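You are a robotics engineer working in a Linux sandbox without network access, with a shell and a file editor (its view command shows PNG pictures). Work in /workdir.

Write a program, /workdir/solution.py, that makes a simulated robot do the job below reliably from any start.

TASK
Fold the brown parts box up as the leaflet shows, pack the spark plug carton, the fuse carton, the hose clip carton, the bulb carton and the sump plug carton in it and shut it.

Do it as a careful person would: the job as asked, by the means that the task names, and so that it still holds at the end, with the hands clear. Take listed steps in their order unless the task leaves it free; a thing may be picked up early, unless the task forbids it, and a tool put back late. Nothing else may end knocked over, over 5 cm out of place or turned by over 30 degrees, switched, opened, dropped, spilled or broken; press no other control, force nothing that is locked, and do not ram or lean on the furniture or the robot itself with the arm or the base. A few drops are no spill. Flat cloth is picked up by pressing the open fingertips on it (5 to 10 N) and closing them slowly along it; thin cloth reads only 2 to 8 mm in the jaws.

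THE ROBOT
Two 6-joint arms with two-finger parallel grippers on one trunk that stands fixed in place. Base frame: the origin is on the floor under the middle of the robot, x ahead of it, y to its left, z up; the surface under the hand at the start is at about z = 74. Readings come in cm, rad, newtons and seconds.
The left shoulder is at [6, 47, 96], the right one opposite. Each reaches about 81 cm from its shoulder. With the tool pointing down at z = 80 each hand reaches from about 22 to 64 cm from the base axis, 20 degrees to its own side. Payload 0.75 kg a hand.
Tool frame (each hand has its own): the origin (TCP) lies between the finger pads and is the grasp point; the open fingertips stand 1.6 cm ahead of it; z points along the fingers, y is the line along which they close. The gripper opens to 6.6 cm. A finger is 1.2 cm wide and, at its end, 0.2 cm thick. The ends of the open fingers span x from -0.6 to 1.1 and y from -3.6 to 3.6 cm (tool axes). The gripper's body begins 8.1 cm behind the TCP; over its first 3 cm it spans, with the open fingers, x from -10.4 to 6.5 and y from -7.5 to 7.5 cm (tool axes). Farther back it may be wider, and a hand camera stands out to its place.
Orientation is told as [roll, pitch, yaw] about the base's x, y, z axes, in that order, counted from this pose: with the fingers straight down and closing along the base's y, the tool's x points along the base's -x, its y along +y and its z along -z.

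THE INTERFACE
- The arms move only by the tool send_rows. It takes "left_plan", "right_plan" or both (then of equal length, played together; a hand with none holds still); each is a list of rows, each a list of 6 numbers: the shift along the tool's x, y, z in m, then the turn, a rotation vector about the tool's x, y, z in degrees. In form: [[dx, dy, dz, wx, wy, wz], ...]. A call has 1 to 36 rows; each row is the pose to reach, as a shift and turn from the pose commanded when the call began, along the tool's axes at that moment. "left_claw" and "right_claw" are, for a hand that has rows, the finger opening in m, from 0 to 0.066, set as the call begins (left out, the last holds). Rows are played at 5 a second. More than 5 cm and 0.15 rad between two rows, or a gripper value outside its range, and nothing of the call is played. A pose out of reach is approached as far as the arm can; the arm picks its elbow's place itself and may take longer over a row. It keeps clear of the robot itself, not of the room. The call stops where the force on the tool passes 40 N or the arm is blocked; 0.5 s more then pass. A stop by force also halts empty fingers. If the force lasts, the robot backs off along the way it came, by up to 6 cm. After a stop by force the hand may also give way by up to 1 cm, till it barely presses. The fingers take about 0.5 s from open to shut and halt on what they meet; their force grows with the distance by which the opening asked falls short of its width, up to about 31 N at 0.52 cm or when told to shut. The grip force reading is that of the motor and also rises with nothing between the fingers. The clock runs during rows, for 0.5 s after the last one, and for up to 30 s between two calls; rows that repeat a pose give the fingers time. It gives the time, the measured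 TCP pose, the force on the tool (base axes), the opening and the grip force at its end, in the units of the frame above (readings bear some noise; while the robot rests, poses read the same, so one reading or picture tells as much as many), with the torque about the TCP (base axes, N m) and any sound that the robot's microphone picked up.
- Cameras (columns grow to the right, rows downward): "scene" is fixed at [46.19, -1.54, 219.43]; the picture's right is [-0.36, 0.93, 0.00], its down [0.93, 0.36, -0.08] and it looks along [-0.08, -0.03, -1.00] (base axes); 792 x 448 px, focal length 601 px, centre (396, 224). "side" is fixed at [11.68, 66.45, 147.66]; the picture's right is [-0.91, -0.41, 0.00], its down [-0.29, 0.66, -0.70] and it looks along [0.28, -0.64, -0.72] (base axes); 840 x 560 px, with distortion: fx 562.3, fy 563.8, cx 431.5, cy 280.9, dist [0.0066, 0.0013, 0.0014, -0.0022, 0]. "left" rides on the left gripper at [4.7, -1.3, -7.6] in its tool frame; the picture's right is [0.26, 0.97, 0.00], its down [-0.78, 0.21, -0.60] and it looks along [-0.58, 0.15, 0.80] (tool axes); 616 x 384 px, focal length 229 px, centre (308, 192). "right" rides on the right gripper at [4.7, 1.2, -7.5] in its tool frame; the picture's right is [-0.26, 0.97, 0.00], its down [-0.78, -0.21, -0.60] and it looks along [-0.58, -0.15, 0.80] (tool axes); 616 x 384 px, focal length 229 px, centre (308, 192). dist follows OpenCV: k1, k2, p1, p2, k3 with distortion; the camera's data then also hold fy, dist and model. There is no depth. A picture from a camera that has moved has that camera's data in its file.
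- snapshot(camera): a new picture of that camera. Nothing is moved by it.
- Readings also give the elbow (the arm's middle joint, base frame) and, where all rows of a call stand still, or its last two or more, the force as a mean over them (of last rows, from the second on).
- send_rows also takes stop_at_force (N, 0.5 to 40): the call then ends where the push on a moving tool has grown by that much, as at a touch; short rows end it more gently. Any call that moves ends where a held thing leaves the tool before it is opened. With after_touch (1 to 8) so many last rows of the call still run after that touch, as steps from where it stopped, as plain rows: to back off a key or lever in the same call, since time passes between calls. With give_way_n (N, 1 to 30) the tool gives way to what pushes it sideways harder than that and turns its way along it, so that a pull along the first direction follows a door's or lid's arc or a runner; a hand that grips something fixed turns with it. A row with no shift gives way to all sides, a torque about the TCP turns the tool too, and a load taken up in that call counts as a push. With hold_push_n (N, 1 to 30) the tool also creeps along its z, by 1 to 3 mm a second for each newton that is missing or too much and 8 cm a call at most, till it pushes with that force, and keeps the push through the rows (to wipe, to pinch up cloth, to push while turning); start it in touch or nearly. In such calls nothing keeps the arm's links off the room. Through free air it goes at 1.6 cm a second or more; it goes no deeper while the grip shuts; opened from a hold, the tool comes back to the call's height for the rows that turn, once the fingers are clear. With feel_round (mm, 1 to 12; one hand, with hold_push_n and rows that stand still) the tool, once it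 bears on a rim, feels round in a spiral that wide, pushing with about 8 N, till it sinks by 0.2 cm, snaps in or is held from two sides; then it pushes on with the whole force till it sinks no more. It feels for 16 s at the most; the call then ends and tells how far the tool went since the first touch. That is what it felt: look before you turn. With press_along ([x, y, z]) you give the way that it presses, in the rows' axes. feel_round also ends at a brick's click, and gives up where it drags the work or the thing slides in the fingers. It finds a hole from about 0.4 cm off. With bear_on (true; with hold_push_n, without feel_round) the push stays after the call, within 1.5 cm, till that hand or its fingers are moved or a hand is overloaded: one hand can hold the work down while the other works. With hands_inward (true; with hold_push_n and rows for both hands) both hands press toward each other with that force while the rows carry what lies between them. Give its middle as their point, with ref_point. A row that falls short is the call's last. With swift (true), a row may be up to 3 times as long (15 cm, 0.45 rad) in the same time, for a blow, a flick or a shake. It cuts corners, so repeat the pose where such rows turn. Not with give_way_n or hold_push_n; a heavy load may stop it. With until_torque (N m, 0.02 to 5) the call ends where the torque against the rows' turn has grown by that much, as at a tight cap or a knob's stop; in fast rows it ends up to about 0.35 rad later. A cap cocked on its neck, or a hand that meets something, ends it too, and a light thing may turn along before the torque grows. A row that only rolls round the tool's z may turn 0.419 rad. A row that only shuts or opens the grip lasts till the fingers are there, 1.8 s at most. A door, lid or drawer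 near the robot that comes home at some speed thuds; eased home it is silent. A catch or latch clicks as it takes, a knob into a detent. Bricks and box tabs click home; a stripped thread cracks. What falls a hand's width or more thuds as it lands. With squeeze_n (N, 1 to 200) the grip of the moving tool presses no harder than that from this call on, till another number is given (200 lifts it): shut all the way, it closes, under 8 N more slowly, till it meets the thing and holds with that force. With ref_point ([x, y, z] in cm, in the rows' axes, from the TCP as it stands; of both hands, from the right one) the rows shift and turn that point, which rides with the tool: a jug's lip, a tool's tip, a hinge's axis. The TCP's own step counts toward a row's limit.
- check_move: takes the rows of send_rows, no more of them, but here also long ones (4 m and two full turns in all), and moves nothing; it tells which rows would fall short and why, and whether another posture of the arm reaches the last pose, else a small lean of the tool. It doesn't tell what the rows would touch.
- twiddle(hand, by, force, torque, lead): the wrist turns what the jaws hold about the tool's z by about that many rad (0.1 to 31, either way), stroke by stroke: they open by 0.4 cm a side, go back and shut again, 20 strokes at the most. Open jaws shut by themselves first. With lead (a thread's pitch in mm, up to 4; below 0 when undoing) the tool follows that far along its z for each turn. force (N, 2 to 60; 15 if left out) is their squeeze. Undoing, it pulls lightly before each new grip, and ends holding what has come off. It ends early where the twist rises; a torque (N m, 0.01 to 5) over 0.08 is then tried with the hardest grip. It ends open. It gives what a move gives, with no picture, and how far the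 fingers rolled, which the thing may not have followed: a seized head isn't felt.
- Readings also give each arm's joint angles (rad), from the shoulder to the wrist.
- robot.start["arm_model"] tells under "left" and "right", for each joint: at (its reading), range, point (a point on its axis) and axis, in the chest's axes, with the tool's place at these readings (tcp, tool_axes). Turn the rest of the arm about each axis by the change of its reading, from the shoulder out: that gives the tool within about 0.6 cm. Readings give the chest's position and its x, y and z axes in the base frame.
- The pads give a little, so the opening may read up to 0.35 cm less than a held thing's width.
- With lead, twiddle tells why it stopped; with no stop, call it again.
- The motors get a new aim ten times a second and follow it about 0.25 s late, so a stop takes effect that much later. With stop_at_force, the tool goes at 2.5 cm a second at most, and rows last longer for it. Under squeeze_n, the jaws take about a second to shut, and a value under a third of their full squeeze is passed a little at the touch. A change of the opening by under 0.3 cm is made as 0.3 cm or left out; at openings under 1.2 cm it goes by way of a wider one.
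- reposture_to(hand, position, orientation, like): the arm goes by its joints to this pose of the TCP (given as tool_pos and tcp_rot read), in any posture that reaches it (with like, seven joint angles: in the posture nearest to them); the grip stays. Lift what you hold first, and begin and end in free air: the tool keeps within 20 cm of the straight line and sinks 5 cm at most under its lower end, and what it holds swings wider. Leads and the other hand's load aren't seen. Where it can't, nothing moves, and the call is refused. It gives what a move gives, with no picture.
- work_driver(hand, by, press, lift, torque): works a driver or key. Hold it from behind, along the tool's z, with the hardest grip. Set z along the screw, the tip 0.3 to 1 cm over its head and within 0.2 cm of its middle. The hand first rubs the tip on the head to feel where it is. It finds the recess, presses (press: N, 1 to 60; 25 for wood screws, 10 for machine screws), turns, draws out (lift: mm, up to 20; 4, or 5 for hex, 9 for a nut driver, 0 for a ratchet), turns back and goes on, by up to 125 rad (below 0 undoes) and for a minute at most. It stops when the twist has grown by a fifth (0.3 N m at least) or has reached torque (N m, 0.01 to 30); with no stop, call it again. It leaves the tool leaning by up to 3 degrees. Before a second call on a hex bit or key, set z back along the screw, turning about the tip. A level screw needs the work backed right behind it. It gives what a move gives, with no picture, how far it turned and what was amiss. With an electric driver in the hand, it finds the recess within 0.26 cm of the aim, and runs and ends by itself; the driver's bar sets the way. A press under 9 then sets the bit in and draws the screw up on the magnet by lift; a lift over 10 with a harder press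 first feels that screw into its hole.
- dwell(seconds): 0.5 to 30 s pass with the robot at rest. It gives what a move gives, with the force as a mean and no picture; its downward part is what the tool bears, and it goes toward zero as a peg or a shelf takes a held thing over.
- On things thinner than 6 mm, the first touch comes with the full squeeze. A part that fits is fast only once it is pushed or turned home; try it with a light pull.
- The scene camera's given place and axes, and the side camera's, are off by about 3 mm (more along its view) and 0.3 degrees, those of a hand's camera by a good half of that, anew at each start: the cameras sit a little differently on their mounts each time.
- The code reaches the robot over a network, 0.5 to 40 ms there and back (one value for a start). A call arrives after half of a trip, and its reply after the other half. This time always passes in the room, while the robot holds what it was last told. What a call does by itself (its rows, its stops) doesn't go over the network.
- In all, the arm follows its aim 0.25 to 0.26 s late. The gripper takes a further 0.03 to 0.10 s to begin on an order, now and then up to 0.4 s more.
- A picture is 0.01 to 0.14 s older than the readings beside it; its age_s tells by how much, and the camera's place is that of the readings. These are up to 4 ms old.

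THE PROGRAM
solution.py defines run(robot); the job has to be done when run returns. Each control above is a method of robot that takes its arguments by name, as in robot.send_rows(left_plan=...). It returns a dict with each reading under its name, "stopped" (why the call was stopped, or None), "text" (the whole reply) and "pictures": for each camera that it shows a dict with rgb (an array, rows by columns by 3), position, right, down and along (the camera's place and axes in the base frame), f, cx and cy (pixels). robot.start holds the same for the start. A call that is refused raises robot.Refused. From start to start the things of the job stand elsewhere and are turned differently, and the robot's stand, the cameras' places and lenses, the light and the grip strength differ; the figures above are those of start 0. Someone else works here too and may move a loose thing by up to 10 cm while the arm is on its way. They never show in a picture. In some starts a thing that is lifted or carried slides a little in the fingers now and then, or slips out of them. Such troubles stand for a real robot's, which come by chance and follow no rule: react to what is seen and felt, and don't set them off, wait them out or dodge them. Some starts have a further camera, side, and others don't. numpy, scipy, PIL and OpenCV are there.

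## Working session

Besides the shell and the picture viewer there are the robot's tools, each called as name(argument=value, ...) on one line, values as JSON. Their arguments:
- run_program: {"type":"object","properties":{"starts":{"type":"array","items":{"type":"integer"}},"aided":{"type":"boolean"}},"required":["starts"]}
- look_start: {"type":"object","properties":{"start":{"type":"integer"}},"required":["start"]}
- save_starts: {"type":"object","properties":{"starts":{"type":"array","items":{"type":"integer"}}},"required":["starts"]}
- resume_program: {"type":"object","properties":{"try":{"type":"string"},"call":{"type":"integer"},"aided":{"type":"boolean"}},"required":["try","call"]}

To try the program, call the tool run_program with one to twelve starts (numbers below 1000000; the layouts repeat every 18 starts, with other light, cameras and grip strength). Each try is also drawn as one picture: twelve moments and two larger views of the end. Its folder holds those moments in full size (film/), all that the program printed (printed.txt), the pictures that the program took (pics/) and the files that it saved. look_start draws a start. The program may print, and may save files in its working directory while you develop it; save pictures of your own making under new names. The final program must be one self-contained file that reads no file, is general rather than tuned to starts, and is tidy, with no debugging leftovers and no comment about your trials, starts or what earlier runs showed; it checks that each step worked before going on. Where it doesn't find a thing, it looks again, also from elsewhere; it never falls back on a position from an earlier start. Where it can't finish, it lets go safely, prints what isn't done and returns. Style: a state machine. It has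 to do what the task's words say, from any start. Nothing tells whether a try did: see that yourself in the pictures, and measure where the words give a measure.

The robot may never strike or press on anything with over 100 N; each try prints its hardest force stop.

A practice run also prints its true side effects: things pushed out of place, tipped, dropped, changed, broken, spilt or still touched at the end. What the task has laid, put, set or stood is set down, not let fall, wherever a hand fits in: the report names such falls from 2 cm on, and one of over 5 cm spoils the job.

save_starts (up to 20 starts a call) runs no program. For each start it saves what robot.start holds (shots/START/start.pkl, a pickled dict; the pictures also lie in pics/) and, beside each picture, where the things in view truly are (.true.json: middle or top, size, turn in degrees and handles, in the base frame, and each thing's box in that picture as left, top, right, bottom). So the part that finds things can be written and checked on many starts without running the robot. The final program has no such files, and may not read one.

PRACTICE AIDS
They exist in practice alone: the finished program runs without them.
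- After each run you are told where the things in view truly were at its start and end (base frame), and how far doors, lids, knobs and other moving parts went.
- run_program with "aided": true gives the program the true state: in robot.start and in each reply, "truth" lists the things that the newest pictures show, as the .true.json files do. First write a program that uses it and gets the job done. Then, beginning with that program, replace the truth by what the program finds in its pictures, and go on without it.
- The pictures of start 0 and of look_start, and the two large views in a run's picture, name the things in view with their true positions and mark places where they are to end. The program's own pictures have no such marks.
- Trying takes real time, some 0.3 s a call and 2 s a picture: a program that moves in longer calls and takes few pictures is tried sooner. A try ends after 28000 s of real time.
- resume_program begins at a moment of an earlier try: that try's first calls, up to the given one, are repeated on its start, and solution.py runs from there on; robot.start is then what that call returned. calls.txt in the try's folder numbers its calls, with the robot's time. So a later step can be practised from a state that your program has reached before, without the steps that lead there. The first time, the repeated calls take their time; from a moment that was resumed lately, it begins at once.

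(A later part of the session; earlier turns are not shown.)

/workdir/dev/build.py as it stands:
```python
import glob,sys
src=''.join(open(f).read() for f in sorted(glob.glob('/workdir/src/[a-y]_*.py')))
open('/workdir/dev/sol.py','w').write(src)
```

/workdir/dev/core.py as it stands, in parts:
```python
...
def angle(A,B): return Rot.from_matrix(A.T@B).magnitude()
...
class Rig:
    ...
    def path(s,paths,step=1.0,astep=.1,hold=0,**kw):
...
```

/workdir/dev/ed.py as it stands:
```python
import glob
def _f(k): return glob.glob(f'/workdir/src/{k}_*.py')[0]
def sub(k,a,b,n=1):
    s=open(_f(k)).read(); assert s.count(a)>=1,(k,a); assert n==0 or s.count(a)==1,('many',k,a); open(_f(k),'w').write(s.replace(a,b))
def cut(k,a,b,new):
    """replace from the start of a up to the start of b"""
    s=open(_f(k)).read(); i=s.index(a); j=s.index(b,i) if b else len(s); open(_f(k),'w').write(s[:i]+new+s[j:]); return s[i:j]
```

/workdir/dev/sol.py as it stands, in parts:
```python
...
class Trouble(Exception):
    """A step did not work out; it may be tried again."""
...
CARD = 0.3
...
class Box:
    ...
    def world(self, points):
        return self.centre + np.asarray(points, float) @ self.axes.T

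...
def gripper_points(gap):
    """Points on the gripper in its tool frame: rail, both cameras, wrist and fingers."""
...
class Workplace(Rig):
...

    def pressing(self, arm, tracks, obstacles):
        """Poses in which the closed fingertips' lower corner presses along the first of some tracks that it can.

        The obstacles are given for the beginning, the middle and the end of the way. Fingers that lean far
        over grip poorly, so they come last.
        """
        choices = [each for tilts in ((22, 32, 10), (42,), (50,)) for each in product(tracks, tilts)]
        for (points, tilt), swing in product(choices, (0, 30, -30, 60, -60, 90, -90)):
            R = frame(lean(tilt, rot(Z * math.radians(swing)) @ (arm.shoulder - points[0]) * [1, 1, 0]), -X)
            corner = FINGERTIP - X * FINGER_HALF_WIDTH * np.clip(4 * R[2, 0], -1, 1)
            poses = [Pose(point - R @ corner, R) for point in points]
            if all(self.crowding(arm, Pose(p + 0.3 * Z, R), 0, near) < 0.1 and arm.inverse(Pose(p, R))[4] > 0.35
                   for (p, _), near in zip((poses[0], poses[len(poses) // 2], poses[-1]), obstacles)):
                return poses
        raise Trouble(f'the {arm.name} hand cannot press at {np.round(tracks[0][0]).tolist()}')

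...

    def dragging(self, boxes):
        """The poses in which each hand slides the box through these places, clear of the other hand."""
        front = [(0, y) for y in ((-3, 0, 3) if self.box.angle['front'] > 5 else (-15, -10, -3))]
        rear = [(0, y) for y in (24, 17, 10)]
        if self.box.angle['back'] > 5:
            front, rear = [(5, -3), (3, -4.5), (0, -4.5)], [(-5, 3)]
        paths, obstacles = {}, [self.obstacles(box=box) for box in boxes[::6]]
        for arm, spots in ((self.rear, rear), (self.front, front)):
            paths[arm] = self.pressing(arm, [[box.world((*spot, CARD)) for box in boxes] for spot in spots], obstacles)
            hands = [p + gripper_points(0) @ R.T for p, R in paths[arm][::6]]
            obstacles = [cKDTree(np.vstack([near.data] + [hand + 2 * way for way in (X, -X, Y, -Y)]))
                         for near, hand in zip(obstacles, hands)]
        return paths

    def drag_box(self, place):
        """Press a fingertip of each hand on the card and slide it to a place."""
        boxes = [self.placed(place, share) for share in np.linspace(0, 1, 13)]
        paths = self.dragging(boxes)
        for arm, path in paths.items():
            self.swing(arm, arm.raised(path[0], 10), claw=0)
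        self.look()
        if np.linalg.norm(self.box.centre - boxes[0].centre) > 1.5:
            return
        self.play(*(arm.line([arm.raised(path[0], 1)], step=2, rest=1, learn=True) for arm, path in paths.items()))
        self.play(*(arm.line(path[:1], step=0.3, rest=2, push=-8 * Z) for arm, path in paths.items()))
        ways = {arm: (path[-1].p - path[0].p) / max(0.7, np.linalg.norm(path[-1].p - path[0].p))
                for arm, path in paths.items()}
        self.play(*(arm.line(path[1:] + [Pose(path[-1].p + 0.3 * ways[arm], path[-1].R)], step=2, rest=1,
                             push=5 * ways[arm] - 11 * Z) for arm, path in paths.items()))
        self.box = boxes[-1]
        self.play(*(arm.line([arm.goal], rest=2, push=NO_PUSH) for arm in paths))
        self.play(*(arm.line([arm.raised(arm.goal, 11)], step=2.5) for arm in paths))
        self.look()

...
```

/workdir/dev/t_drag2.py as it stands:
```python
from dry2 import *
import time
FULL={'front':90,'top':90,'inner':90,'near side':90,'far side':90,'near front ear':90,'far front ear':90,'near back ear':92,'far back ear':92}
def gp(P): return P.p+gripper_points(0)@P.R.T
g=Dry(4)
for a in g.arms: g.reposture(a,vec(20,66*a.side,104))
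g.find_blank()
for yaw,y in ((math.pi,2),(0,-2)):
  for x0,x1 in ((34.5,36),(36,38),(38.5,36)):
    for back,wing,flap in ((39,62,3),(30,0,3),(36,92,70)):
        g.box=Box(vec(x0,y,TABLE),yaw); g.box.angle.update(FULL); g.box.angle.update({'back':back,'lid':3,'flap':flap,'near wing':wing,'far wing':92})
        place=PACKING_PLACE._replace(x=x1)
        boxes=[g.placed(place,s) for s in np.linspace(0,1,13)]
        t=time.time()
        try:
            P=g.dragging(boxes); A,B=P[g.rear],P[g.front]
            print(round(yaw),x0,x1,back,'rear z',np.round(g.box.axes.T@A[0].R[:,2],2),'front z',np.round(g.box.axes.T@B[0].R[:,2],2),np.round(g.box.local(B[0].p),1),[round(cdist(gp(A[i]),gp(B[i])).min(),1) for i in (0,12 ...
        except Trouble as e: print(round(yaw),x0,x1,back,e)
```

```bash
cd /workdir/dev; grep -n "def on_wall_top" -A22 ../src/f_folding.py; grep -n "def bring_box_to" -A32 ../src/e_cartons.py; grep -n "def lean" -A6 ../src/a_geometry.py; grep -ln "WINGS\|wings in" ../runs/0[89]*/printed.txt | head
```

```text
286:    def on_wall_top(self, y, z, x=4.5):
287-        return self.tool((x, y, z), lean(52, -Y))
288-
289-    def press_wall_top(self, force, x=4.5):
290-        """Bear on the front wall's top with the fingers' flank, harder step by step, until the arm feels a force."""
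291-        arm = self.front
292-        if not arm.push.any():
293-            self.go(arm, [self.on_wall_top(-6, 5.5, x)], -5 * Z, step=0.3, rest=1)
294-        for _ in range(4):
295-            missing = force - np.linalg.norm(arm.force)
296-            if missing < 1.5:
297-                return
298-            self.go(arm, [self.on_wall_top(-6, 5.35, x)], (arm.push[2] - 0.75 * missing) * Z, rest=3)
299-
300-    # ---- back wall, wings and flap
301-
302-    @staticmethod
303-    def on_lid(back, lid, along=13.8):
304-        """A point on the lid's middle line, given the angles of back wall and lid."""
305-        return vec(0, 7.42, CARD / 2) + 5.27 * bearing(back) + along * bearing(back + lid)
306-
307-    def flap_grip(self, folds, back=0.0, askew=False):
308-        """The grip on the flap, given the angles of back wall, lid and flap.
206:    def bring_box_to(self, place, slack=1.0):
207-        """Clear the way and slide the box to a place."""
208-        for _ in range(4):
209-            self.clear_room(place)
210-            if self.is_at(place, slack):
211-                return
212-            self.drag_box(place)
213-        if not self.is_at(place, 2 * slack):
214-            raise Trouble('the box does not slide to its place')
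215-
216-    def lies_inside(self, carton):
217-        local = self.box.local(carton.points())
218-        return abs(local[:, 0]).max() < 9.2 and -5.2 < local[:, 1].min() and local[:, 1].max() < 6.9
219-
220-    def cartons_show(self):
221-        """Whether the cartons' colours can be seen from above inside the box."""
222-        picture = self.scene_picture()
223-        pixels = picture.project(self.box.world(grid((-8, 8), (-4.5, 5.5), (2.5, 2.6), step=0.5)))[None]
224-        return sum(picture.sample(colour, pixels).mean() for colour in ('green', 'red', 'blue')) > 0.02
225-
226-    def slot(self, carton):
227-        """A carton's pose in the box; in the back row, midway between what stands before and behind it."""
228-        x, y, along, _ = SLOTS[carton.name]
229-        if along is Y:
230-            things = self.box.local(np.vstack([self.box.surface()] + [each.points() for each in self.packed]))
231-            lane = things[(abs(things[:, 0] - x) < carton.size[1] / 2 + 0.3) & (things[:, 2] > 1), 1]
232-            y = np.clip((lane[lane < y].max() + lane[lane > y].min(initial=7)) / 2, y - 0.3, y + 0.4)
233-        return Pose(self.box.world((x, y, CARD + carton.size[2] / 2)), frame(Z, self.box.axes @ along))
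234-
235-    def pack_carton(self, carton):
236-        for _ in range(8):
237-            plan = self.plan_transfer(carton, self.slot(carton), snug=0.7)
238-            if plan is None:
78:def lean(degrees, toward):
79-    """Direction of fingers that point down while the gripper's body leans toward a side."""
80-    return -Z * cos(degrees) - unit(toward) * sin(degrees)
81-
82-
83-def grid(*spans, step):
84-    """Points that fill a block, given its (low, high) span along each axis."""
../runs/086_start73/printed.txt
../runs/096_start107/printed.txt
../runs/096_start112/printed.txt
```

```bash
cd /workdir/dev; python - <<'E'
from ed import *
cut('d', "    def dragging(self, boxes):", "    def drag_box(self, place):", '''    def dragging(self, boxes):
        """The poses in which each hand slides the box through these places."""
        obstacles = [self.obstacles(box=box) for box in boxes[::6]]

        def tracks(spots):
            return [[box.world((*spot, CARD)) for box in boxes] for spot in spots]

        def room(paths):
            one, other = (path[0].p + gripper_points(0) @ path[0].R.T for path in paths)
            return cKDTree(one).query(other)[0].min()

        if self.box.angle['back'] < 5:
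            front = (-3, 0, 3) if self.box.angle['front'] > 5 else (-15, -10, -3)
            return {arm: self.pressing(arm, tracks((0, y) for y in choices), obstacles)
                    for arm, choices in ((self.front, front), (self.rear, (24, 17, 10)))}
        # With the back wall up, both hands press inside the box, where they have little room for each other.
        pairs = product(*(self.pressings(arm, tracks([(5, y), (-5, y)]), obstacles)
                          for arm, y in ((self.front, -3), (self.rear, 3))))
        best = max(pairs, key=room, default=None)
        if best is None or room(best) < 1.5:
            raise Trouble('the hands have no room to slide the box')
        return dict(zip((self.front, self.rear), best))

''')
sub('d', '''    def pressing(self, arm, tracks, obstacles):
        """Poses in which the closed fingertips' lower corner presses along the first of some tracks that it can.
''', '''    def pressings(self, arm, tracks, obstacles):
        """All series of poses in which the closed fingertips' lower corner can press along one of some tracks.
''')
sub('d', '''                return poses
        raise Trouble(f'the {arm.name} hand cannot press''', '''                yield poses

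    def pressing(self, arm, tracks, obstacles):
        for poses in self.pressings(arm, tracks, obstacles):
            return poses
        raise Trouble(f'the {arm.name} hand cannot press''')
E
python build.py; sed -i "s/np.round(g.box.local(B\[0\].p),1),/np.round(g.box.local(A[0].p),1),np.round(g.box.local(B[0].p),1),/" t_drag2.py; time python t_drag2.py
```

```text
3 34.5 36 39 rear z [ 0.1 -0.1 -1. ] front z [-0.4  0.  -0.9] [-5.1  3.2  1.9] [ 4.8 -3.   2.1] [np.float64(2.7), np.float64(2.7)] 1.6
3 34.5 36 30 rear z [ 0.1 -0.1 -1. ] front z [-0.4  0.  -0.9] [-5.1  3.2  1.9] [ 4.8 -3.   2.1] [np.float64(2.7), np.float64(2.7)] 1.7
3 34.5 36 36 rear z [ 0.1 -0.1 -1. ] front z [-0.4  0.  -0.9] [-5.1  3.2  1.9] [ 4.8 -3.   2.1] [np.float64(2.7), np.float64(2.7)] 1.8
3 36 38 39 rear z [-0.1 -0.1 -1. ] front z [-0.4 -0.  -0.9] [-5.3  3.2  1.9] [ 4.8 -3.   2.1] [np.float64(2.1), np.float64(2.1)] 1.7
3 36 38 30 rear z [-0.1 -0.1 -1. ] front z [-0.4 -0.  -0.9] [-5.3  3.2  1.9] [ 4.8 -3.   2.1] [np.float64(2.1), np.float64(2.1)] 1.6
3 36 38 36 rear z [-0.1 -0.1 -1. ] front z [-0.4 -0.  -0.9] [-5.3  3.2  1.9] [ 4.8 -3.   2.1] [np.float64(2.1), np.float64(2.1)] 1.7
3 38.5 36 39 rear z [-0.1 -0.1 -1. ] front z [-0.4 -0.  -0.9] [-5.3  3.2  1.9] [ 4.8 -3.   2.1] [np.float64(2.1), np.float64(2.1)] 1.7
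3 38.5 36 30 rear z [-0.1 -0.1 -1. ] front z [-0.4 -0.  -0.9] [-5.3  3.2  1.9] [ 4.8 -3.   2.1] [np.float64(2.1), np.float64(2.1)] 1.5
3 38.5 36 36 rear z [-0.1 -0.1 -1. ] front z [-0.4 -0.  -0.9] [-5.3  3.2  1.9] [ 4.8 -3.   2.1] [np.float64(2.1), np.float64(2.1)] 1.7
0 34.5 36 39 rear z [ 0.1 -0.1 -1. ] front z [-0.4  0.  -0.9] [-5.1  3.2  1.9] [ 4.8 -3.   2.1] [np.float64(2.7), np.float64(2.7)] 1.8
0 34.5 36 30 rear z [ 0.1 -0.1 -1. ] front z [-0.4  0.  -0.9] [-5.1  3.2  1.9] [ 4.8 -3.   2.1] [np.float64(2.7), np.float64(2.7)] 1.6
0 34.5 36 36 rear z [ 0.1 -0.1 -1. ] front z [-0.4  0.  -0.9] [-5.1  3.2  1.9] [ 4.8 -3.   2.1] [np.float64(2.7), np.float64(2.7)] 1.8
0 36 38 39 rear z [-0.1 -0.1 -1. ] front z [-0.4 -0.  -0.9] [-5.3  3.2  1.9] [ 4.8 -3.   2.1] [np.float64(2.1), np.float64(2.1)] 1.7
0 36 38 30 rear z [-0.1 -0.1 -1. ] front z [-0.4 -0.  -0.9] [-5.3  3.2  1.9] [ 4.8 -3.   2.1] [np.float64(2.1), np.float64(2.1)] 1.5
0 36 38 36 rear z [-0.1 -0.1 -1. ] front z [-0.4 -0.  -0.9] [-5.3  3.2  1.9] [ 4.8 -3.   2.1] [np.float64(2.1), np.float64(2.1)] 1.4
0 38.5 36 39 rear z [-0.1 -0.1 -1. ] front z [-0.4 -0.  -0.9] [-5.3  3.2  1.9] [ 4.8 -3.   2.1] [np.float64(2.1), np.float64(2.1)] 1.5
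0 38.5 36 30 rear z [-0.1 -0.1 -1. ] front z [-0.4 -0.  -0.9] [-5.3  3.2  1.9] [ 4.8 -3.   2.1] [np.float64(2.1), np.float64(2.1)] 1.4
0 38.5 36 36 rear z [-0.1 -0.1 -1. ] front z [-0.4 -0.  -0.9] [-5.3  3.2  1.9] [ 4.8 -3.   2.1] [np.float64(2.1), np.float64(2.1)] 1.5
real	0m30.000s
user	0m30.020s
sys	0m0.148s
```

```bash
cd /workdir/dev; time python dry2.py 0 2 2>&1 | tail -4; awk 'length>120' sol.py | wc -l; cp sol.py ../solution.py; cp sol.py sol_100.py; cp -r ../src src_100
```

```text
start 2
The box is folded, packed and shut.
  t 950 calls 482 pics 114 cpu 18 ['sump plug:r:0.3', 'spark plug:l:1.5', 'fuse:l:2.1', 'hose clip:l:0.3', 'bulb:r:2.1', 'sump plug:r:1.5']
0
real	0m19.347s
user	0m19.344s
sys	0m0.177s
```

run_program(starts=[110,111,113,114,115,116,117,118,119,120,122,123])

```text
start 110: the program ran to its end; ended at 1031 s after 615 calls; force stops 0; side effects: none; picture: runs/100_start110/film.png
truly, at the start (base frame, cm): brown parts box middle [41.0, 2.0, 74.1], turned 172.0 degrees; spark plug carton middle [27.0, 41.8, 75.1], turned 19.0 degrees; brown parts box inside top [40.9, 1.8, 74.3], turned 172.0 degrees; fuse carton middle [42.8, 44.6, 75.0], turned 35.0 degrees; hose clip carton middle [54.2, 31.7, 75.2], turned 151.0 degrees; bulb carton middle [44.2, -41.0, 75.1], turned -85.0 degrees; sump plug carton middle [33.6, -35.9, 75.1], turned 161.0 degrees; brown parts box lid middle [38.2, -17.5, 74.1], turned to -0.0 degrees (shut 90.0, open 0.0); brown parts box back wall middle [39.5, -8.0, 74.1], turned to -0.0 degrees (shut 90.0, open 0.0); brown parts box left lid wing middle [49.7, -19.5, 74.1], turned to 0.0 degrees (shut 90.0, open 0.0); brown parts box lid flap middle [36.8, -26.5, 74.1], turned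 to 0.0 degrees (shut 90.0, open 0.0); brown parts box right lid wing middle [26.5, -16.1, 74.1], turned to 0.0 degrees (shut 90.0, open 0.0); brown parts box left back ear middle [52.2, -9.8, 74.1], turned to 0.0 degrees (shut 90.0, open 0.0); brown parts box right back ear middle [26.9, -6.1, 74.1], turned to 0.0 degrees (shut 90.0, open 0.0); brown parts box right front ear middle [29.7, 13.7, 74.1], turned to -0.0 degrees (shut 90.0, open 0.0); brown parts box wall top middle [42.9, 14.9, 74.1], turned to -0.0 degrees (shut 90.0, open 0.0)
truly, at the end (base frame, cm): brown parts box middle [35.4, 1.8, 74.1], turned 176.0 degrees; spark plug carton middle [39.6, 4.2, 75.4], turned -5.0 degrees; brown parts box inside top [35.4, 1.6, 74.3], turned 176.0 degrees; fuse carton middle [30.8, 4.9, 75.3], turned -4.0 degrees; hose clip carton middle [35.2, -1.5, 75.5], turned 85.0 degrees; bulb carton middle [40.0, -1.3, 75.4], turned -95.0 degrees; sump plug carton middle [30.2, -0.3, 75.4], turned -94.0 degrees; amber lens middle [37.8, 76.2, 75.9], turned -90.0 degrees; chrome bezel middle [48.8, 84.6, 76.0], turned -90.0 degrees
truly, parts that move: brown parts box lid turns from 90 (shut) to 0 (open) degrees: -0 at the start, -0.2 to 94.9 on the way, 94.9 at the end; brown parts box back wall turns from 90 (shut) to 0 (open) degrees: -0 at the start, -4.4 to 90.5 on the way, 87.8 at the end; brown parts box left lid wing turns from 90 (shut) to 0 (open) degrees: 0 at the start, 0 to 148.4 on the way, 88.3 at the end; brown parts box lid flap turns from 90 (shut) to 0 (open) degrees: 0 at the start, -25.8 to 116.3 on the way, 84.8 at the end; brown parts box right lid wing turns from 90 (shut) to 0 (open) degrees: 0 at the start, 0 to 155.2 on the way, 92.1 at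 the end; brown parts box left back ear turns from 90 (shut) to 0 (open) degrees: 0 at the start, -68.1 to 155.9 on the way, 91.9 at the end; brown parts box right back ear turns from 90 (shut) to 0 (open) degrees: 0 at the start, -58.3 to 170.9 on the way, 101.2 at the end; brown parts box right front ear turns from 90 (shut) to 0 (open) degrees: -0 at the start, -57.5 to 151.1 on the way, 89.6 at the end
The box is folded, packed and shut.

start 111: the program ran to its end; ended at 1044 s after 647 calls; force stops 0; side effects: none; picture: runs/100_start111/film.png
truly, at the start (base frame, cm): brown parts box middle [38.7, 0.5, 74.1], turned 162.0 degrees; spark plug carton middle [49.2, 24.2, 75.1], turned -124.0 degrees; brown parts box inside top [38.7, 0.4, 74.3], turned 162.0 degrees; fuse carton middle [40.1, 28.9, 75.0], turned -97.0 degrees; hose clip carton middle [33.0, 26.3, 75.2], turned -98.0 degrees; bulb carton middle [30.3, -42.7, 75.1], turned -70.0 degrees; sump plug carton middle [49.6, -41.0, 75.1], turned -22.0 degrees; brown parts box inner wall middle [43.8, 15.7, 74.1], turned to -0.0 degrees (shut 90.0, open 0.0); brown parts box right front ear middle [29.7, 14.1, 74.1], turned to -0.0 degrees (shut 90.0, open 0.0); brown parts box wall top middle [42.9, 12.9, 74.1], turned to -0.0 degrees (shut 90.0, open 0.0); brown parts box front wall middle [41.9, 10.1, 74.1], turned to -0.0 degrees (shut 90.0, open 0.0); brown parts box right side middle [26.6, 4.6, 74.1], turned to 0.0 degrees (shut 90.0, open 0.0); brown parts box lid middle [32.6, -18.1, 74.1], turned to -0.0 degrees (shut 90.0, open 0.0); brown parts box back wall middle [35.6, -9.0, 74.1], turned to -0.0 degrees (shut 90.0, open 0.0); brown parts box right lid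 wing middle [21.4, -14.7, 74.1], turned to 0.0 degrees (shut 90.0, open 0.0); brown parts box right back ear middle [23.4, -4.9, 74.1], turned to 0.0 degrees (shut 90.0, open 0.0)
truly, at the end (base frame, cm): brown parts box middle [40.3, -10.4, 74.1], turned 172.0 degrees; spark plug carton middle [49.8, 29.8, 75.1], turned 180.0 degrees; brown parts box inside top [40.3, -10.5, 74.3], turned 172.0 degrees; fuse carton middle [50.1, 37.8, 75.0], turned 0.0 degrees; hose clip carton middle [34.2, 42.2, 75.2], turned 0.0 degrees; bulb carton middle [29.6, -45.4, 75.1], turned -1.0 degrees; sump plug carton middle [51.6, -43.4, 75.1], turned -91.0 degrees; amber lens middle [37.8, 71.2, 75.9], turned -90.0 degrees; clear lens middle [37.8, 80.9, 75.9], turned -90.0 degrees; brown parts box lid flap middle [36.8, -36.0, 84.8], turned to 1.6 degrees (shut 90.0, open 0.0); red lens middle [37.8, 90.6, 75.9], turned -90.0 degrees; chrome bezel middle [48.8, 79.6, 76.0], turned -90.0 degrees; bezel rest middle [48.8, 79.6, 74.8], turned -90.0 degrees; brown parts box right lid wing middle [26.2, -26.9, 80.4], turned to 0.2 degrees (shut 90.0, open 0.0)
truly, parts that move: brown parts box inner wall turns from 90 (shut) to 0 (open) degrees: -0 at the start, -0.1 to 139.9 on the way, 89.4 at the end; brown parts box right front ear turns from 90 (shut) to 0 (open) degrees: -0 at the start, -59.6 to 151.2 on the way, 89.6 at the end; brown parts box wall top turns from 90 (shut) to 0 (open) degrees: -0 at the start, -0.4 to 92.2 on the way, 89.9 at the end; brown parts box front wall turns from 90 (shut) to 0 (open) degrees: -0 at the start, -0 to 90.5 on the way, 89.5 at the end; brown parts box right side turns from 90 (shut) to 0 (open) degrees: 0 at the start, 0 to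 155.7 on the way, 90.2 at the end; brown parts box lid turns from 90 (shut) to 0 (open) degrees: -0 at the start, -6.2 to 6 on the way, -0.6 at the end; brown parts box back wall turns from 90 (shut) to 0 (open) degrees: -0 at the start, -2.4 to 90.6 on the way, 30.3 at the end; brown parts box right lid wing turns from 90 (shut) to 0 (open) degrees: 0 at the start, 0 to 0.3 on the way, 0.2 at the end
Could not fold the sides up: stopped in row 5 (left hand): the held thing left the tool; the commanded pose is now the measured one
Could not fold the lid's wings in and crease its flap: stopped in row 3 (right hand): the arm was blocked; the commanded pose is now the measured one
Could not fold the lid's wings in and crease its flap: stopped in row 4 (right hand): the arm was blocked; the commanded pose is now the measured one
Could not fold the lid's wings in and crease its flap: the hands have no room to slide the box
Could not fold the lid's wings in and crease its flap: the hands have no room to slide the box
Not done: fold the lid's wings in and crease its flap; pack the cartons; shut the lid

start 113: the program ran to its end; ended at 1221 s after 741 calls; force stops 0; side effects: none; picture: runs/100_start113/film.png
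truly, at the start (base frame, cm): brown parts box middle [39.3, 6.6, 74.1], turned -175.0 degrees; spark plug carton middle [40.0, 37.6, 75.1], turned 147.0 degrees; brown parts box inside top [39.3, 6.5, 74.3], turned -175.0 degrees; fuse carton middle [55.1, 26.3, 75.0], turned 48.0 degrees; hose clip carton middle [64.6, 38.0, 75.2], turned 20.0 degrees; bulb carton middle [40.2, -46.6, 75.1], turned 89.0 degrees; sump plug carton middle [41.6, -30.3, 75.1], turned 137.0 degrees; brown parts box inner wall middle [37.8, 22.6, 74.1], turned to -0.0 degrees (shut 90.0, open 0.0); brown parts box wall top middle [38.0, 19.6, 74.1], turned to -0.0 degrees (shut 90.0, open 0.0); brown parts box left front ear middle [51.1, 17.8, 74.1], turned to -0.0 degrees (shut 90.0, open 0.0); brown parts box front wall middle [38.3, 16.7, 74.1], turned to -0.0 degrees (shut 90.0, open 0.0); brown parts box right lid wing middle [29.5, -14.3, 74.1], turned to 0.0 degrees (shut 90.0, open 0.0); brown parts box lid middle [41.1, -12.9, 74.1], turned to -0.0 degrees (shut 90.0, open 0.0); brown parts box right back ear middle [27.5, -4.5, 74.1], turned to 0.0 degrees (shut 90.0, open 0.0); brown parts box back wall middle [40.2, -3.4, 74.1], turned to -0.0 degrees (shut 90.0, open 0.0); brown parts box lid flap middle [42.0, -22.0, 74.1], turned to 0.0 degrees (shut 90.0, open 0.0)
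truly, at the end (base frame, cm): brown parts box middle [36.7, 1.8, 74.1], turned -180.0 degrees; spark plug carton middle [41.0, 4.6, 75.4], turned -180.0 degrees; brown parts box inside top [36.7, 1.6, 74.3], turned -180.0 degrees; fuse carton middle [32.2, 4.1, 75.3], turned 1.0 degrees; hose clip carton middle [37.0, -1.1, 75.5], turned -89.0 degrees; bulb carton middle [41.7, -0.7, 75.4], turned -91.0 degrees; sump plug carton middle [31.9, -1.0, 75.4], turned -90.0 degrees; amber lens middle [37.8, 81.2, 75.9], turned -90.0 degrees; clear lens middle [37.8, 90.9, 75.9], turned -90.0 degrees
truly, parts that move: brown parts box inner wall turns from 90 (shut) to 0 (open) degrees: -0 at the start, -0.1 to 139.7 on the way, 88.2 at the end; brown parts box wall top turns from 90 (shut) to 0 (open) degrees: -0 at the start, -0.4 to 94.6 on the way, 91.1 at the end; brown parts box left front ear turns from 90 (shut) to 0 (open) degrees: -0 at the start, -70.9 to 151.2 on the way, 89.6 at the end; brown parts box front wall turns from 90 (shut) to 0 (open) degrees: -0 at the start, -0 to 90.5 on the way, 89.5 at the end; brown parts box right lid wing turns from 90 (shut) to 0 (open) degrees: 0 at the start, 0 to 154.6 on the way, 91.7 at the end; brown parts box lid turns from 90 (shut) to 0 (open) degrees: -0 at the start, -1.5 to 94.9 on the way, 94 at the end; brown parts box right back ear turns from 90 (shut) to 0 (open) degrees: 0 at the start, -61.8 to 166 on the way, 98.2 at the end; brown parts box back wall turns from 90 (shut) to 0 (open) degrees: -0 at the start, -1.8 to 90.6 on the way, 88.5 at the end
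Could not fold the sides up: stopped in row 2 (right hand): the held thing left the tool; the commanded pose is now the measured one
Could not raise the back wall: the flap does not come up
The box is folded, packed and shut.

start 114: the program ran to its end; ended at 1079 s after 655 calls; force stops 0; side effects: none; picture: runs/100_start114/film.png
truly, at the start (base frame, cm): brown parts box middle [39.1, -0.9, 74.1], turned 173.0 degrees; spark plug carton middle [25.5, 30.7, 75.1], turned 137.0 degrees; brown parts box inside top [39.1, -1.1, 74.3], turned 173.0 degrees; fuse carton middle [38.6, 34.5, 75.0], turned -114.0 degrees; hose clip carton middle [53.6, 25.1, 75.2], turned -91.0 degrees; bulb carton middle [57.8, -42.9, 75.1], turned 179.0 degrees; sump plug carton middle [23.9, -59.7, 75.1], turned 19.0 degrees; brown parts box lid middle [36.6, -20.4, 74.1], turned to -0.0 degrees (shut 90.0, open 0.0); brown parts box right front ear middle [27.7, 10.6, 74.1], turned to -0.0 degrees (shut 90.0, open 0.0); brown parts box front wall middle [40.4, 9.1, 74.1], turned to -0.0 degrees (shut 90.0, open 0.0); brown parts box wall top middle [40.7, 12.0, 74.1], turned to -0.0 degrees (shut 90.0, open 0.0); brown parts box lid flap middle [35.5, -29.4, 74.1], turned to 0.0 degrees (shut 90.0, open 0.0); brown parts box inner wall middle [41.1, 15.0, 74.1], turned to -0.0 degrees (shut 90.0, open 0.0); brown parts box left lid wing middle [48.2, -22.2, 74.1], turned to 0.0 degrees (shut 90.0, open 0.0); brown parts box back wall middle [37.8, -10.9, 74.1], turned to -0.0 degrees (shut 90.0, open 0.0); brown parts box right side middle [26.4, 0.7, 74.1], turned to 0.0 degrees (shut 90.0, open 0.0)
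truly, at the end (base frame, cm): brown parts box middle [35.9, 1.2, 74.1], turned 177.0 degrees; spark plug carton middle [40.2, 3.8, 75.4], turned 178.0 degrees; brown parts box inside top [35.8, 1.0, 74.3], turned 177.0 degrees; fuse carton middle [31.7, 4.2, 75.3], turned 177.0 degrees; hose clip carton middle [35.8, -1.6, 75.5], turned -94.0 degrees; bulb carton middle [40.6, -1.5, 75.4], turned -93.0 degrees; sump plug carton middle [30.7, -0.9, 75.4], turned -94.0 degrees; amber lens middle [37.8, 66.2, 75.9], turned -90.0 degrees; chrome bezel middle [48.8, 74.6, 76.0], turned -90.0 degrees; bezel rest middle [48.8, 74.6, 74.8], turned -90.0 degrees
truly, parts that move: brown parts box lid turns from 90 (shut) to 0 (open) degrees: -0 at the start, -0.2 to 94.9 on the way, 94.8 at the end; brown parts box right front ear turns from 90 (shut) to 0 (open) degrees: -0 at the start, -51.4 to 151.2 on the way, 89.6 at the end; brown parts box front wall turns from 90 (shut) to 0 (open) degrees: -0 at the start, -0 to 90.6 on the way, 89.5 at the end; brown parts box wall top turns from 90 (shut) to 0 (open) degrees: -0 at the start, -0.6 to 93.9 on the way, 91 at the end; brown parts box lid flap turns from 90 (shut) to 0 (open) degrees: 0 at the start, -22.7 to 120 on the way, 84.9 at the end; brown parts box inner wall turns from 90 (shut) to 0 (open) degrees: -0 at the start, -0.3 to 139.9 on the way, 88.3 at the end; brown parts box left lid wing turns from 90 (shut) to 0 (open) degrees: 0 at the start, 0 to 153.7 on the way, 91.5 at the end; brown parts box back wall turns from 90 (shut) to 0 (open) degrees: -0 at the start, -1.6 to 90.7 on the way, 88 at the end
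The box is folded, packed and shut.

start 115: the program ran to its end; ended at 1380 s after 906 calls; force stops 0; side effects: none; picture: runs/100_start115/film.png
truly, at the start (base frame, cm): brown parts box middle [44.1, -9.6, 74.1], turned 27.0 degrees; spark plug carton middle [49.1, 45.0, 75.1], turned 159.0 degrees; brown parts box inside top [44.0, -9.5, 74.3], turned 27.0 degrees; fuse carton middle [33.7, 30.1, 75.0], turned -106.0 degrees; hose clip carton middle [59.2, 26.5, 75.2], turned -25.0 degrees; bulb carton middle [26.6, -30.2, 75.1], turned -145.0 degrees; sump plug carton middle [45.2, -35.9, 75.1], turned 61.0 degrees; brown parts box left side middle [32.7, -15.5, 74.1], turned to 0.0 degrees (shut 90.0, open 0.0); brown parts box lid flap middle [31.0, 16.0, 74.1], turned to 0.0 degrees (shut 90.0, open 0.0); brown parts box left back ear middle [28.1, -6.5, 74.1], turned to 0.0 degrees (shut 90.0, open 0.0); brown parts box lid middle [35.2, 7.9, 74.1], turned to 0.0 degrees (shut 90.0, open 0.0); brown parts box left front ear middle [37.2, -24.4, 74.1], turned to -0.0 degrees (shut 90.0, open 0.0); brown parts box back wall middle [39.5, -0.7, 74.1], turned to -0.0 degrees (shut 90.0, open 0.0); brown parts box left lid wing middle [24.6, 2.8, 74.1], turned to 0.0 degrees (shut 90.0, open 0.0); brown parts box right lid wing middle [45.4, 13.5, 74.1], turned to 0.0 degrees (shut 90.0, open 0.0); brown parts box front wall middle [48.6, -18.6, 74.1], turned to -0.0 degrees (shut 90.0, open 0.0)
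truly, at the end (base frame, cm): brown parts box middle [36.2, -2.2, 74.1], turned 1.0 degrees; spark plug carton middle [40.2, -4.7, 75.4], turned 1.0 degrees; brown parts box inside top [36.2, -2.0, 74.3], turned 1.0 degrees; fuse carton middle [31.2, -4.6, 75.3], turned 0.0 degrees; hose clip carton middle [36.0, 1.1, 75.5], turned -91.0 degrees; bulb carton middle [40.5, -0.2, 75.4], turned -89.0 degrees; sump plug carton middle [31.0, 0.3, 75.4], turned 91.0 degrees
truly, parts that move: brown parts box left side turns from 90 (shut) to 0 (open) degrees: 0 at the start, 0 to 153 on the way, 90 at the end; brown parts box lid flap turns from 90 (shut) to 0 (open) degrees: 0 at the start, -23.3 to 120.1 on the way, 85.8 at the end; brown parts box left back ear turns from 90 (shut) to 0 (open) degrees: 0 at the start, -52.3 to 171.2 on the way, 100.9 at the end; brown parts box lid turns from 90 (shut) to 0 (open) degrees: 0 at the start, -0.2 to 93.9 on the way, 93.9 at the end; brown parts box left front ear turns from 90 (shut) to 0 (open) degrees: -0 at the start, -52.1 to 151.7 on the way, 89.6 at the end; brown parts box back wall turns from 90 (shut) to 0 (open) degrees: -0 at the start, -4.6 to 90.6 on the way, 89.8 at the end; brown parts box left lid wing turns from 90 (shut) to 0 (open) degrees: 0 at the start, 0 to 150.8 on the way, 89.8 at the end; brown parts box right lid wing turns from 90 (shut) to 0 (open) degrees: 0 at the start, 0 to 149.2 on the way, 88.8 at the end
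Could not pack the cartons: the spark plug carton does not go into the box
The box is folded, packed and shut.

start 116: the program ran to its end; ended at 1033 s after 621 calls; force stops 0; side effects: none; picture: runs/100_start116/film.png
truly, at the start (base frame, cm): brown parts box middle [38.9, 14.3, 74.1], turned 171.0 degrees; spark plug carton middle [32.0, 49.0, 75.1], turned 36.0 degrees; brown parts box inside top [38.9, 14.2, 74.3], turned 171.0 degrees; fuse carton middle [56.1, 45.9, 75.0], turned 164.0 degrees; hose clip carton middle [43.1, 39.2, 75.2], turned -160.0 degrees; bulb carton middle [38.5, -49.3, 75.1], turned 134.0 degrees; sump plug carton middle [50.5, -32.3, 75.1], turned -40.0 degrees; brown parts box lid middle [35.7, -5.1, 74.1], turned to 0.0 degrees (shut 90.0, open 0.0); brown parts box lid flap middle [34.2, -14.0, 74.1], turned to 0.0 degrees (shut 90.0, open 0.0); brown parts box right lid wing middle [24.1, -3.5, 74.1], turned to 0.0 degrees (shut 90.0, open 0.0); brown parts box back wall middle [37.3, 4.4, 74.1], turned to -0.0 degrees (shut 90.0, open 0.0); brown parts box left lid wing middle [47.2, -7.3, 74.1], turned to 0.0 degrees (shut 90.0, open 0.0); brown parts box right back ear middle [24.6, 6.5, 74.1], turned to 0.0 degrees (shut 90.0, open 0.0); brown parts box front wall middle [40.5, 24.3, 74.1], turned to -0.0 degrees (shut 90.0, open 0.0); brown parts box right front ear middle [27.9, 26.3, 74.1], turned to -0.0 degrees (shut 90.0, open 0.0); brown parts box wall top middle [41.0, 27.2, 74.1], turned to -0.0 degrees (shut 90.0, open 0.0)
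truly, at the end (base frame, cm): brown parts box middle [36.0, 1.9, 74.1], turned -180.0 degrees; spark plug carton middle [40.3, 4.6, 75.4], turned 0.0 degrees; brown parts box inside top [36.0, 1.7, 74.3], turned -180.0 degrees; fuse carton middle [31.6, 4.5, 75.3], turned 180.0 degrees; hose clip carton middle [35.8, -1.2, 75.5], turned 89.0 degrees; bulb carton middle [40.6, -1.3, 75.4], turned -90.0 degrees; amber lens middle [32.8, 81.2, 75.9], turned -90.0 degrees; clear lens middle [32.8, 90.9, 75.9], turned -90.0 degrees; chrome bezel middle [43.8, 89.6, 76.0], turned -90.0 degrees
truly, parts that move: brown parts box lid turns from 90 (shut) to 0 (open) degrees: 0 at the start, -0.1 to 93.9 on the way, 93.6 at the end; brown parts box lid flap turns from 90 (shut) to 0 (open) degrees: 0 at the start, -22.2 to 119.9 on the way, 86.2 at the end; brown parts box right lid wing turns from 90 (shut) to 0 (open) degrees: 0 at the start, 0 to 152.7 on the way, 88.1 at the end; brown parts box back wall turns from 90 (shut) to 0 (open) degrees: -0 at the start, -2.3 to 90.6 on the way, 87.8 at the end; brown parts box left lid wing turns from 90 (shut) to 0 (open) degrees: 0 at the start, 0 to 158.6 on the way, 94.4 at the end; brown parts box right back ear turns from 90 (shut) to 0 (open) degrees: 0 at the start, -61.6 to 168 on the way, 99.4 at the end; brown parts box front wall turns from 90 (shut) to 0 (open) degrees: -0 at the start, -0 to 90.6 on the way, 89.5 at the end; brown parts box right front ear turns from 90 (shut) to 0 (open) degrees: -0 at the start, -59.9 to 150.7 on the way, 89.6 at the end
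The box is folded, packed and shut.

start 117: the program ran to its end; ended at 1072 s after 642 calls; force stops 0; side effects: none; picture: runs/100_start117/film.png
truly, at the start (base frame, cm): brown parts box middle [43.3, 3.7, 74.1], turned 171.0 degrees; spark plug carton middle [26.3, 44.3, 75.1], turned 0.0 degrees; brown parts box inside top [43.3, 3.6, 74.3], turned 171.0 degrees; fuse carton middle [36.9, 43.5, 75.0], turned 117.0 degrees; hose clip carton middle [42.2, 33.8, 75.2], turned 141.0 degrees; bulb carton middle [50.1, -31.8, 75.1], turned 116.0 degrees; sump plug carton middle [65.7, -33.5, 75.1], turned 178.0 degrees; brown parts box inner wall middle [45.7, 19.6, 74.1], turned to -0.0 degrees (shut 90.0, open 0.0); brown parts box right lid wing middle [28.8, -14.3, 74.1], turned to 0.0 degrees (shut 90.0, open 0.0); brown parts box right back ear middle [29.2, -4.3, 74.1], turned to 0.0 degrees (shut 90.0, open 0.0); brown parts box wall top middle [45.3, 16.6, 74.1], turned to -0.0 degrees (shut 90.0, open 0.0); brown parts box lid middle [40.4, -15.7, 74.1], turned to -0.0 degrees (shut 90.0, open 0.0); brown parts box back wall middle [41.8, -6.2, 74.1], turned to -0.0 degrees (shut 90.0, open 0.0); brown parts box front wall middle [44.8, 13.7, 74.1], turned to -0.0 degrees (shut 90.0, open 0.0); brown parts box lid flap middle [39.1, -24.7, 74.1], turned to 0.0 degrees (shut 90.0, open 0.0); brown parts box right front ear middle [32.1, 15.5, 74.1], turned to -0.0 degrees (shut 90.0, open 0.0)
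truly, at the end (base frame, cm): brown parts box middle [36.6, 2.2, 74.1], turned -179.0 degrees; spark plug carton middle [40.6, 5.2, 75.4], turned 1.0 degrees; brown parts box inside top [36.6, 2.0, 74.3], turned -179.0 degrees; fuse carton middle [31.9, 4.6, 75.3], turned -178.0 degrees; hose clip carton middle [37.1, -0.7, 75.5], turned 91.0 degrees; bulb carton middle [41.6, -0.3, 75.4], turned -89.0 degrees; sump plug carton middle [31.8, -0.8, 75.4], turned -89.0 degrees; amber lens middle [37.8, 76.2, 75.9], turned -90.0 degrees; clear lens middle [37.8, 85.9, 75.9], turned -90.0 degrees; chrome bezel middle [48.8, 84.6, 76.0], turned -90.0 degrees; red lens middle [37.8, 95.6, 75.9], turned -90.0 degrees
truly, parts that move: brown parts box inner wall turns from 90 (shut) to 0 (open) degrees: -0 at the start, -0.2 to 140.3 on the way, 88 at the end; brown parts box right lid wing turns from 90 (shut) to 0 (open) degrees: 0 at the start, 0 to 154.1 on the way, 91.3 at the end; brown parts box right back ear turns from 90 (shut) to 0 (open) degrees: 0 at the start, -61.6 to 164.7 on the way, 97.3 at the end; brown parts box wall top turns from 90 (shut) to 0 (open) degrees: -0 at the start, -0.5 to 94 on the way, 91.2 at the end; brown parts box lid turns from 90 (shut) to 0 (open) degrees: -0 at the start, -0.5 to 93.8 on the way, 93.3 at the end; brown parts box back wall turns from 90 (shut) to 0 (open) degrees: -0 at the start, -1.4 to 90.6 on the way, 90.4 at the end; brown parts box front wall turns from 90 (shut) to 0 (open) degrees: -0 at the start, -0 to 90.5 on the way, 89.5 at the end; brown parts box lid flap turns from 90 (shut) to 0 (open) degrees: 0 at the start, -21.2 to 121.9 on the way, 86.5 at the end
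The box is folded, packed and shut.

start 118: the program ran to its end; ended at 1034 s after 615 calls; force stops 0; side effects: none; picture: runs/100_start118/film.png
truly, at the start (base frame, cm): brown parts box middle [42.6, 4.8, 74.1], turned -174.0 degrees; spark plug carton middle [31.6, 30.9, 75.1], turned 39.0 degrees; brown parts box inside top [42.6, 4.7, 74.3], turned -174.0 degrees; fuse carton middle [64.3, 34.3, 75.0], turned 89.0 degrees; hose clip carton middle [35.3, 41.6, 75.2], turned 37.0 degrees; bulb carton middle [25.8, -39.1, 75.1], turned -57.0 degrees; sump plug carton middle [53.7, -40.7, 75.1], turned 44.0 degrees; brown parts box inner wall middle [40.9, 20.8, 74.1], turned to -0.0 degrees (shut 90.0, open 0.0); brown parts box wall top middle [41.2, 17.8, 74.1], turned to -0.0 degrees (shut 90.0, open 0.0); brown parts box front wall middle [41.5, 14.9, 74.1], turned to -0.0 degrees (shut 90.0, open 0.0); brown parts box right front ear middle [28.8, 13.4, 74.1], turned to -0.0 degrees (shut 90.0, open 0.0); brown parts box right lid wing middle [33.1, -16.2, 74.1], turned to 0.0 degrees (shut 90.0, open 0.0); brown parts box right back ear middle [30.9, -6.5, 74.1], turned to 0.0 degrees (shut 90.0, open 0.0); brown parts box lid middle [44.7, -14.7, 74.1], turned to -0.0 degrees (shut 90.0, open 0.0); brown parts box back wall middle [43.7, -5.2, 74.1], turned to -0.0 degrees (shut 90.0, open 0.0); brown parts box right side middle [29.9, 3.5, 74.1], turned to 0.0 degrees (shut 90.0, open 0.0)
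truly, at the end (base frame, cm): brown parts box middle [36.5, 2.0, 74.1], turned -179.0 degrees; spark plug carton middle [40.5, 4.9, 75.4], turned 1.0 degrees; brown parts box inside top [36.5, 1.8, 74.3], turned -179.0 degrees; fuse carton middle [31.7, 4.5, 75.3], turned 1.0 degrees; hose clip carton middle [36.7, -1.0, 75.5], turned -89.0 degrees; bulb carton middle [41.5, -0.4, 75.4], turned -90.0 degrees; sump plug carton middle [31.6, -0.7, 75.4], turned 91.0 degrees; amber lens middle [37.8, 76.2, 75.9], turned -90.0 degrees; clear lens middle [37.8, 85.9, 75.9], turned -90.0 degrees; chrome bezel middle [48.8, 84.6, 76.0], turned -90.0 degrees; red lens middle [37.8, 95.6, 75.9], turned -90.0 degrees; bezel rest middle [48.8, 84.6, 74.8], turned -90.0 degrees
truly, parts that move: brown parts box inner wall turns from 90 (shut) to 0 (open) degrees: -0 at the start, -0.2 to 140.4 on the way, 96.4 at the end; brown parts box wall top turns from 90 (shut) to 0 (open) degrees: -0 at the start, -0.5 to 85.1 on the way, 82.8 at the end; brown parts box front wall turns from 90 (shut) to 0 (open) degrees: -0 at the start, -0 to 90.6 on the way, 89.5 at the end; brown parts box right front ear turns from 90 (shut) to 0 (open) degrees: -0 at the start, -59.1 to 150.7 on the way, 89.6 at the end; brown parts box right lid wing turns from 90 (shut) to 0 (open) degrees: 0 at the start, 0 to 152.3 on the way, 90.6 at the end; brown parts box right back ear turns from 90 (shut) to 0 (open) degrees: 0 at the start, -59.1 to 169.7 on the way, 100.5 at the end; brown parts box lid turns from 90 (shut) to 0 (open) degrees: -0 at the start, -0.4 to 94.9 on the way, 94.6 at the end; brown parts box back wall turns from 90 (shut) to 0 (open) degrees: -0 at the start, -1.1 to 90.6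 on the way, 87.8 at the end
The box is folded, packed and shut.

start 119: the program ran to its end; ended at 1181 s after 721 calls; force stops 0; side effects: none; picture: runs/100_start119/film.png
truly, at the start (base frame, cm): brown parts box middle [45.1, 1.1, 74.1], turned 159.0 degrees; spark plug carton middle [42.7, 37.9, 75.1], turned -79.0 degrees; brown parts box inside top [45.1, 0.9, 74.3], turned 159.0 degrees; fuse carton middle [59.9, 24.8, 75.0], turned -13.0 degrees; hose clip carton middle [41.3, 27.8, 75.2], turned 66.0 degrees; bulb carton middle [30.1, -39.8, 75.1], turned -54.0 degrees; sump plug carton middle [51.5, -33.4, 75.1], turned -175.0 degrees; brown parts box back wall middle [41.6, -8.3, 74.1], turned to -0.0 degrees (shut 90.0, open 0.0); brown parts box lid middle [38.2, -17.3, 74.1], turned to 0.0 degrees (shut 90.0, open 0.0); brown parts box right front ear middle [36.7, 15.0, 74.1], turned to -0.0 degrees (shut 90.0, open 0.0); brown parts box right lid wing middle [27.1, -13.4, 74.1], turned to 0.0 degrees (shut 90.0, open 0.0); brown parts box left lid wing middle [49.0, -21.7, 74.1], turned to 0.0 degrees (shut 90.0, open 0.0); brown parts box right back ear middle [29.6, -3.8, 74.1], turned to 0.0 degrees (shut 90.0, open 0.0); brown parts box left back ear middle [53.6, -12.8, 74.1], turned to 0.0 degrees (shut 90.0, open 0.0); brown parts box lid flap middle [35.0, -25.8, 74.1], turned to 0.0 degrees (shut 90.0, open 0.0); brown parts box wall top middle [49.8, 13.3, 74.1], turned to -0.0 degrees (shut 90.0, open 0.0)
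truly, at the end (base frame, cm): brown parts box middle [36.9, 2.0, 74.1], turned -179.0 degrees; spark plug carton middle [40.8, 5.0, 75.4], turned 1.0 degrees; brown parts box inside top [36.9, 1.9, 74.3], turned -179.0 degrees; fuse carton middle [32.1, 4.4, 75.3], turned 1.0 degrees; hose clip carton middle [37.5, -1.2, 75.5], turned 90.0 degrees; bulb carton middle [42.0, -0.3, 75.4], turned 92.0 degrees; sump plug carton middle [32.2, -0.7, 75.4], turned -89.0 degrees; chrome bezel middle [43.8, 79.6, 76.0], turned -90.0 degrees
truly, parts that move: brown parts box back wall turns from 90 (shut) to 0 (open) degrees: -0 at the start, -1.3 to 90.7 on the way, 89.1 at the end; brown parts box lid turns from 90 (shut) to 0 (open) degrees: 0 at the start, -1.7 to 94.7 on the way, 94.3 at the end; brown parts box right front ear turns from 90 (shut) to 0 (open) degrees: -0 at the start, -60 to 151 on the way, 89.6 at the end; brown parts box right lid wing turns from 90 (shut) to 0 (open) degrees: 0 at the start, 0 to 156.1 on the way, 92.8 at the end; brown parts box left lid wing turns from 90 (shut) to 0 (open) degrees: 0 at the start, 0 to 155.1 on the way, 92.4 at the end; brown parts box right back ear turns from 90 (shut) to 0 (open) degrees: 0 at the start, -60.5 to 167 on the way, 98.8 at the end; brown parts box left back ear turns from 90 (shut) to 0 (open) degrees: 0 at the start, -52 to 160.9 on the way, 97 at the end; brown parts box lid flap turns from 90 (shut) to 0 (open) degrees: 0 at the start, -19.8 to 121.4 on the way, 85.5 at the end
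The box is folded, packed and shut.

start 120: the program ran to its end; ended at 1151 s after 708 calls; force stops 0; side effects: none; picture: runs/100_start120/film.png
truly, at the start (base frame, cm): brown parts box middle [39.5, 0.4, 74.1], turned -160.0 degrees; spark plug carton middle [38.8, 42.1, 75.1], turned 33.0 degrees; brown parts box inside top [39.5, 0.2, 74.3], turned -160.0 degrees; fuse carton middle [44.3, 29.7, 75.0], turned -91.0 degrees; hose clip carton middle [59.1, 25.3, 75.2], turned -107.0 degrees; bulb carton middle [37.6, -34.4, 75.1], turned 115.0 degrees; sump plug carton middle [37.9, -42.5, 75.1], turned -158.0 degrees; brown parts box right back ear middle [30.9, -13.5, 74.1], turned to 0.0 degrees (shut 90.0, open 0.0); brown parts box right side middle [27.4, -4.1, 74.1], turned to 0.0 degrees (shut 90.0, open 0.0); brown parts box back wall middle [43.0, -9.1, 74.1], turned to -0.0 degrees (shut 90.0, open 0.0); brown parts box right lid wing middle [35.4, -22.4, 74.1], turned to 0.0 degrees (shut 90.0, open 0.0); brown parts box lid middle [46.3, -18.0, 74.1], turned to 0.0 degrees (shut 90.0, open 0.0); brown parts box right front ear middle [24.0, 5.3, 74.1], turned to -0.0 degrees (shut 90.0, open 0.0); brown parts box inner wall middle [33.9, 15.4, 74.1], turned to -0.0 degrees (shut 90.0, open 0.0); brown parts box wall top middle [34.9, 12.6, 74.1], turned to -0.0 degrees (shut 90.0, open 0.0); brown parts box front wall middle [35.9, 9.8, 74.1], turned to -0.0 degrees (shut 90.0, open 0.0)
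truly, at the end (base frame, cm): brown parts box middle [36.8, 1.9, 74.1], turned -178.0 degrees; spark plug carton middle [40.9, 4.9, 75.4], turned 2.0 degrees; brown parts box inside top [36.8, 1.7, 74.3], turned -178.0 degrees; fuse carton middle [32.2, 4.4, 75.3], turned 3.0 degrees; hose clip carton middle [36.9, -1.2, 75.5], turned -89.0 degrees; sump plug carton middle [31.7, -1.0, 75.4], turned -88.0 degrees; amber lens middle [37.8, 76.2, 75.9], turned -90.0 degrees; chrome bezel middle [48.8, 84.6, 76.0], turned -90.0 degrees
truly, parts that move: brown parts box right back ear turns from 90 (shut) to 0 (open) degrees: 0 at the start, -57.7 to 167.4 on the way, 99.2 at the end; brown parts box right side turns from 90 (shut) to 0 (open) degrees: 0 at the start, 0 to 154.6 on the way, 90.3 at the end; brown parts box back wall turns from 90 (shut) to 0 (open) degrees: -0 at the start, -0.1 to 90.5 on the way, 89.3 at the end; brown parts box right lid wing turns from 90 (shut) to 0 (open) degrees: 0 at the start, 0 to 154 on the way, 91.3 at the end; brown parts box lid turns from 90 (shut) to 0 (open) degrees: 0 at the start, -0.2 to 93.8 on the way, 93.8 at the end; brown parts box right front ear turns from 90 (shut) to 0 (open) degrees: -0 at the start, -57.7 to 150.3 on the way, 89.6 at the end; brown parts box inner wall turns from 90 (shut) to 0 (open) degrees: -0 at the start, -0.1 to 140.2 on the way, 88.4 at the end; brown parts box wall top turns from 90 (shut) to 0 (open) degrees: -0 at the start, -0.4 to 94.5 on the way, 90.9 at the end
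The box is folded, packed and shut.

start 122: the program ran to its end; ended at 1111 s after 685 calls; force stops 0; side effects: none; picture: runs/100_start122/film.png
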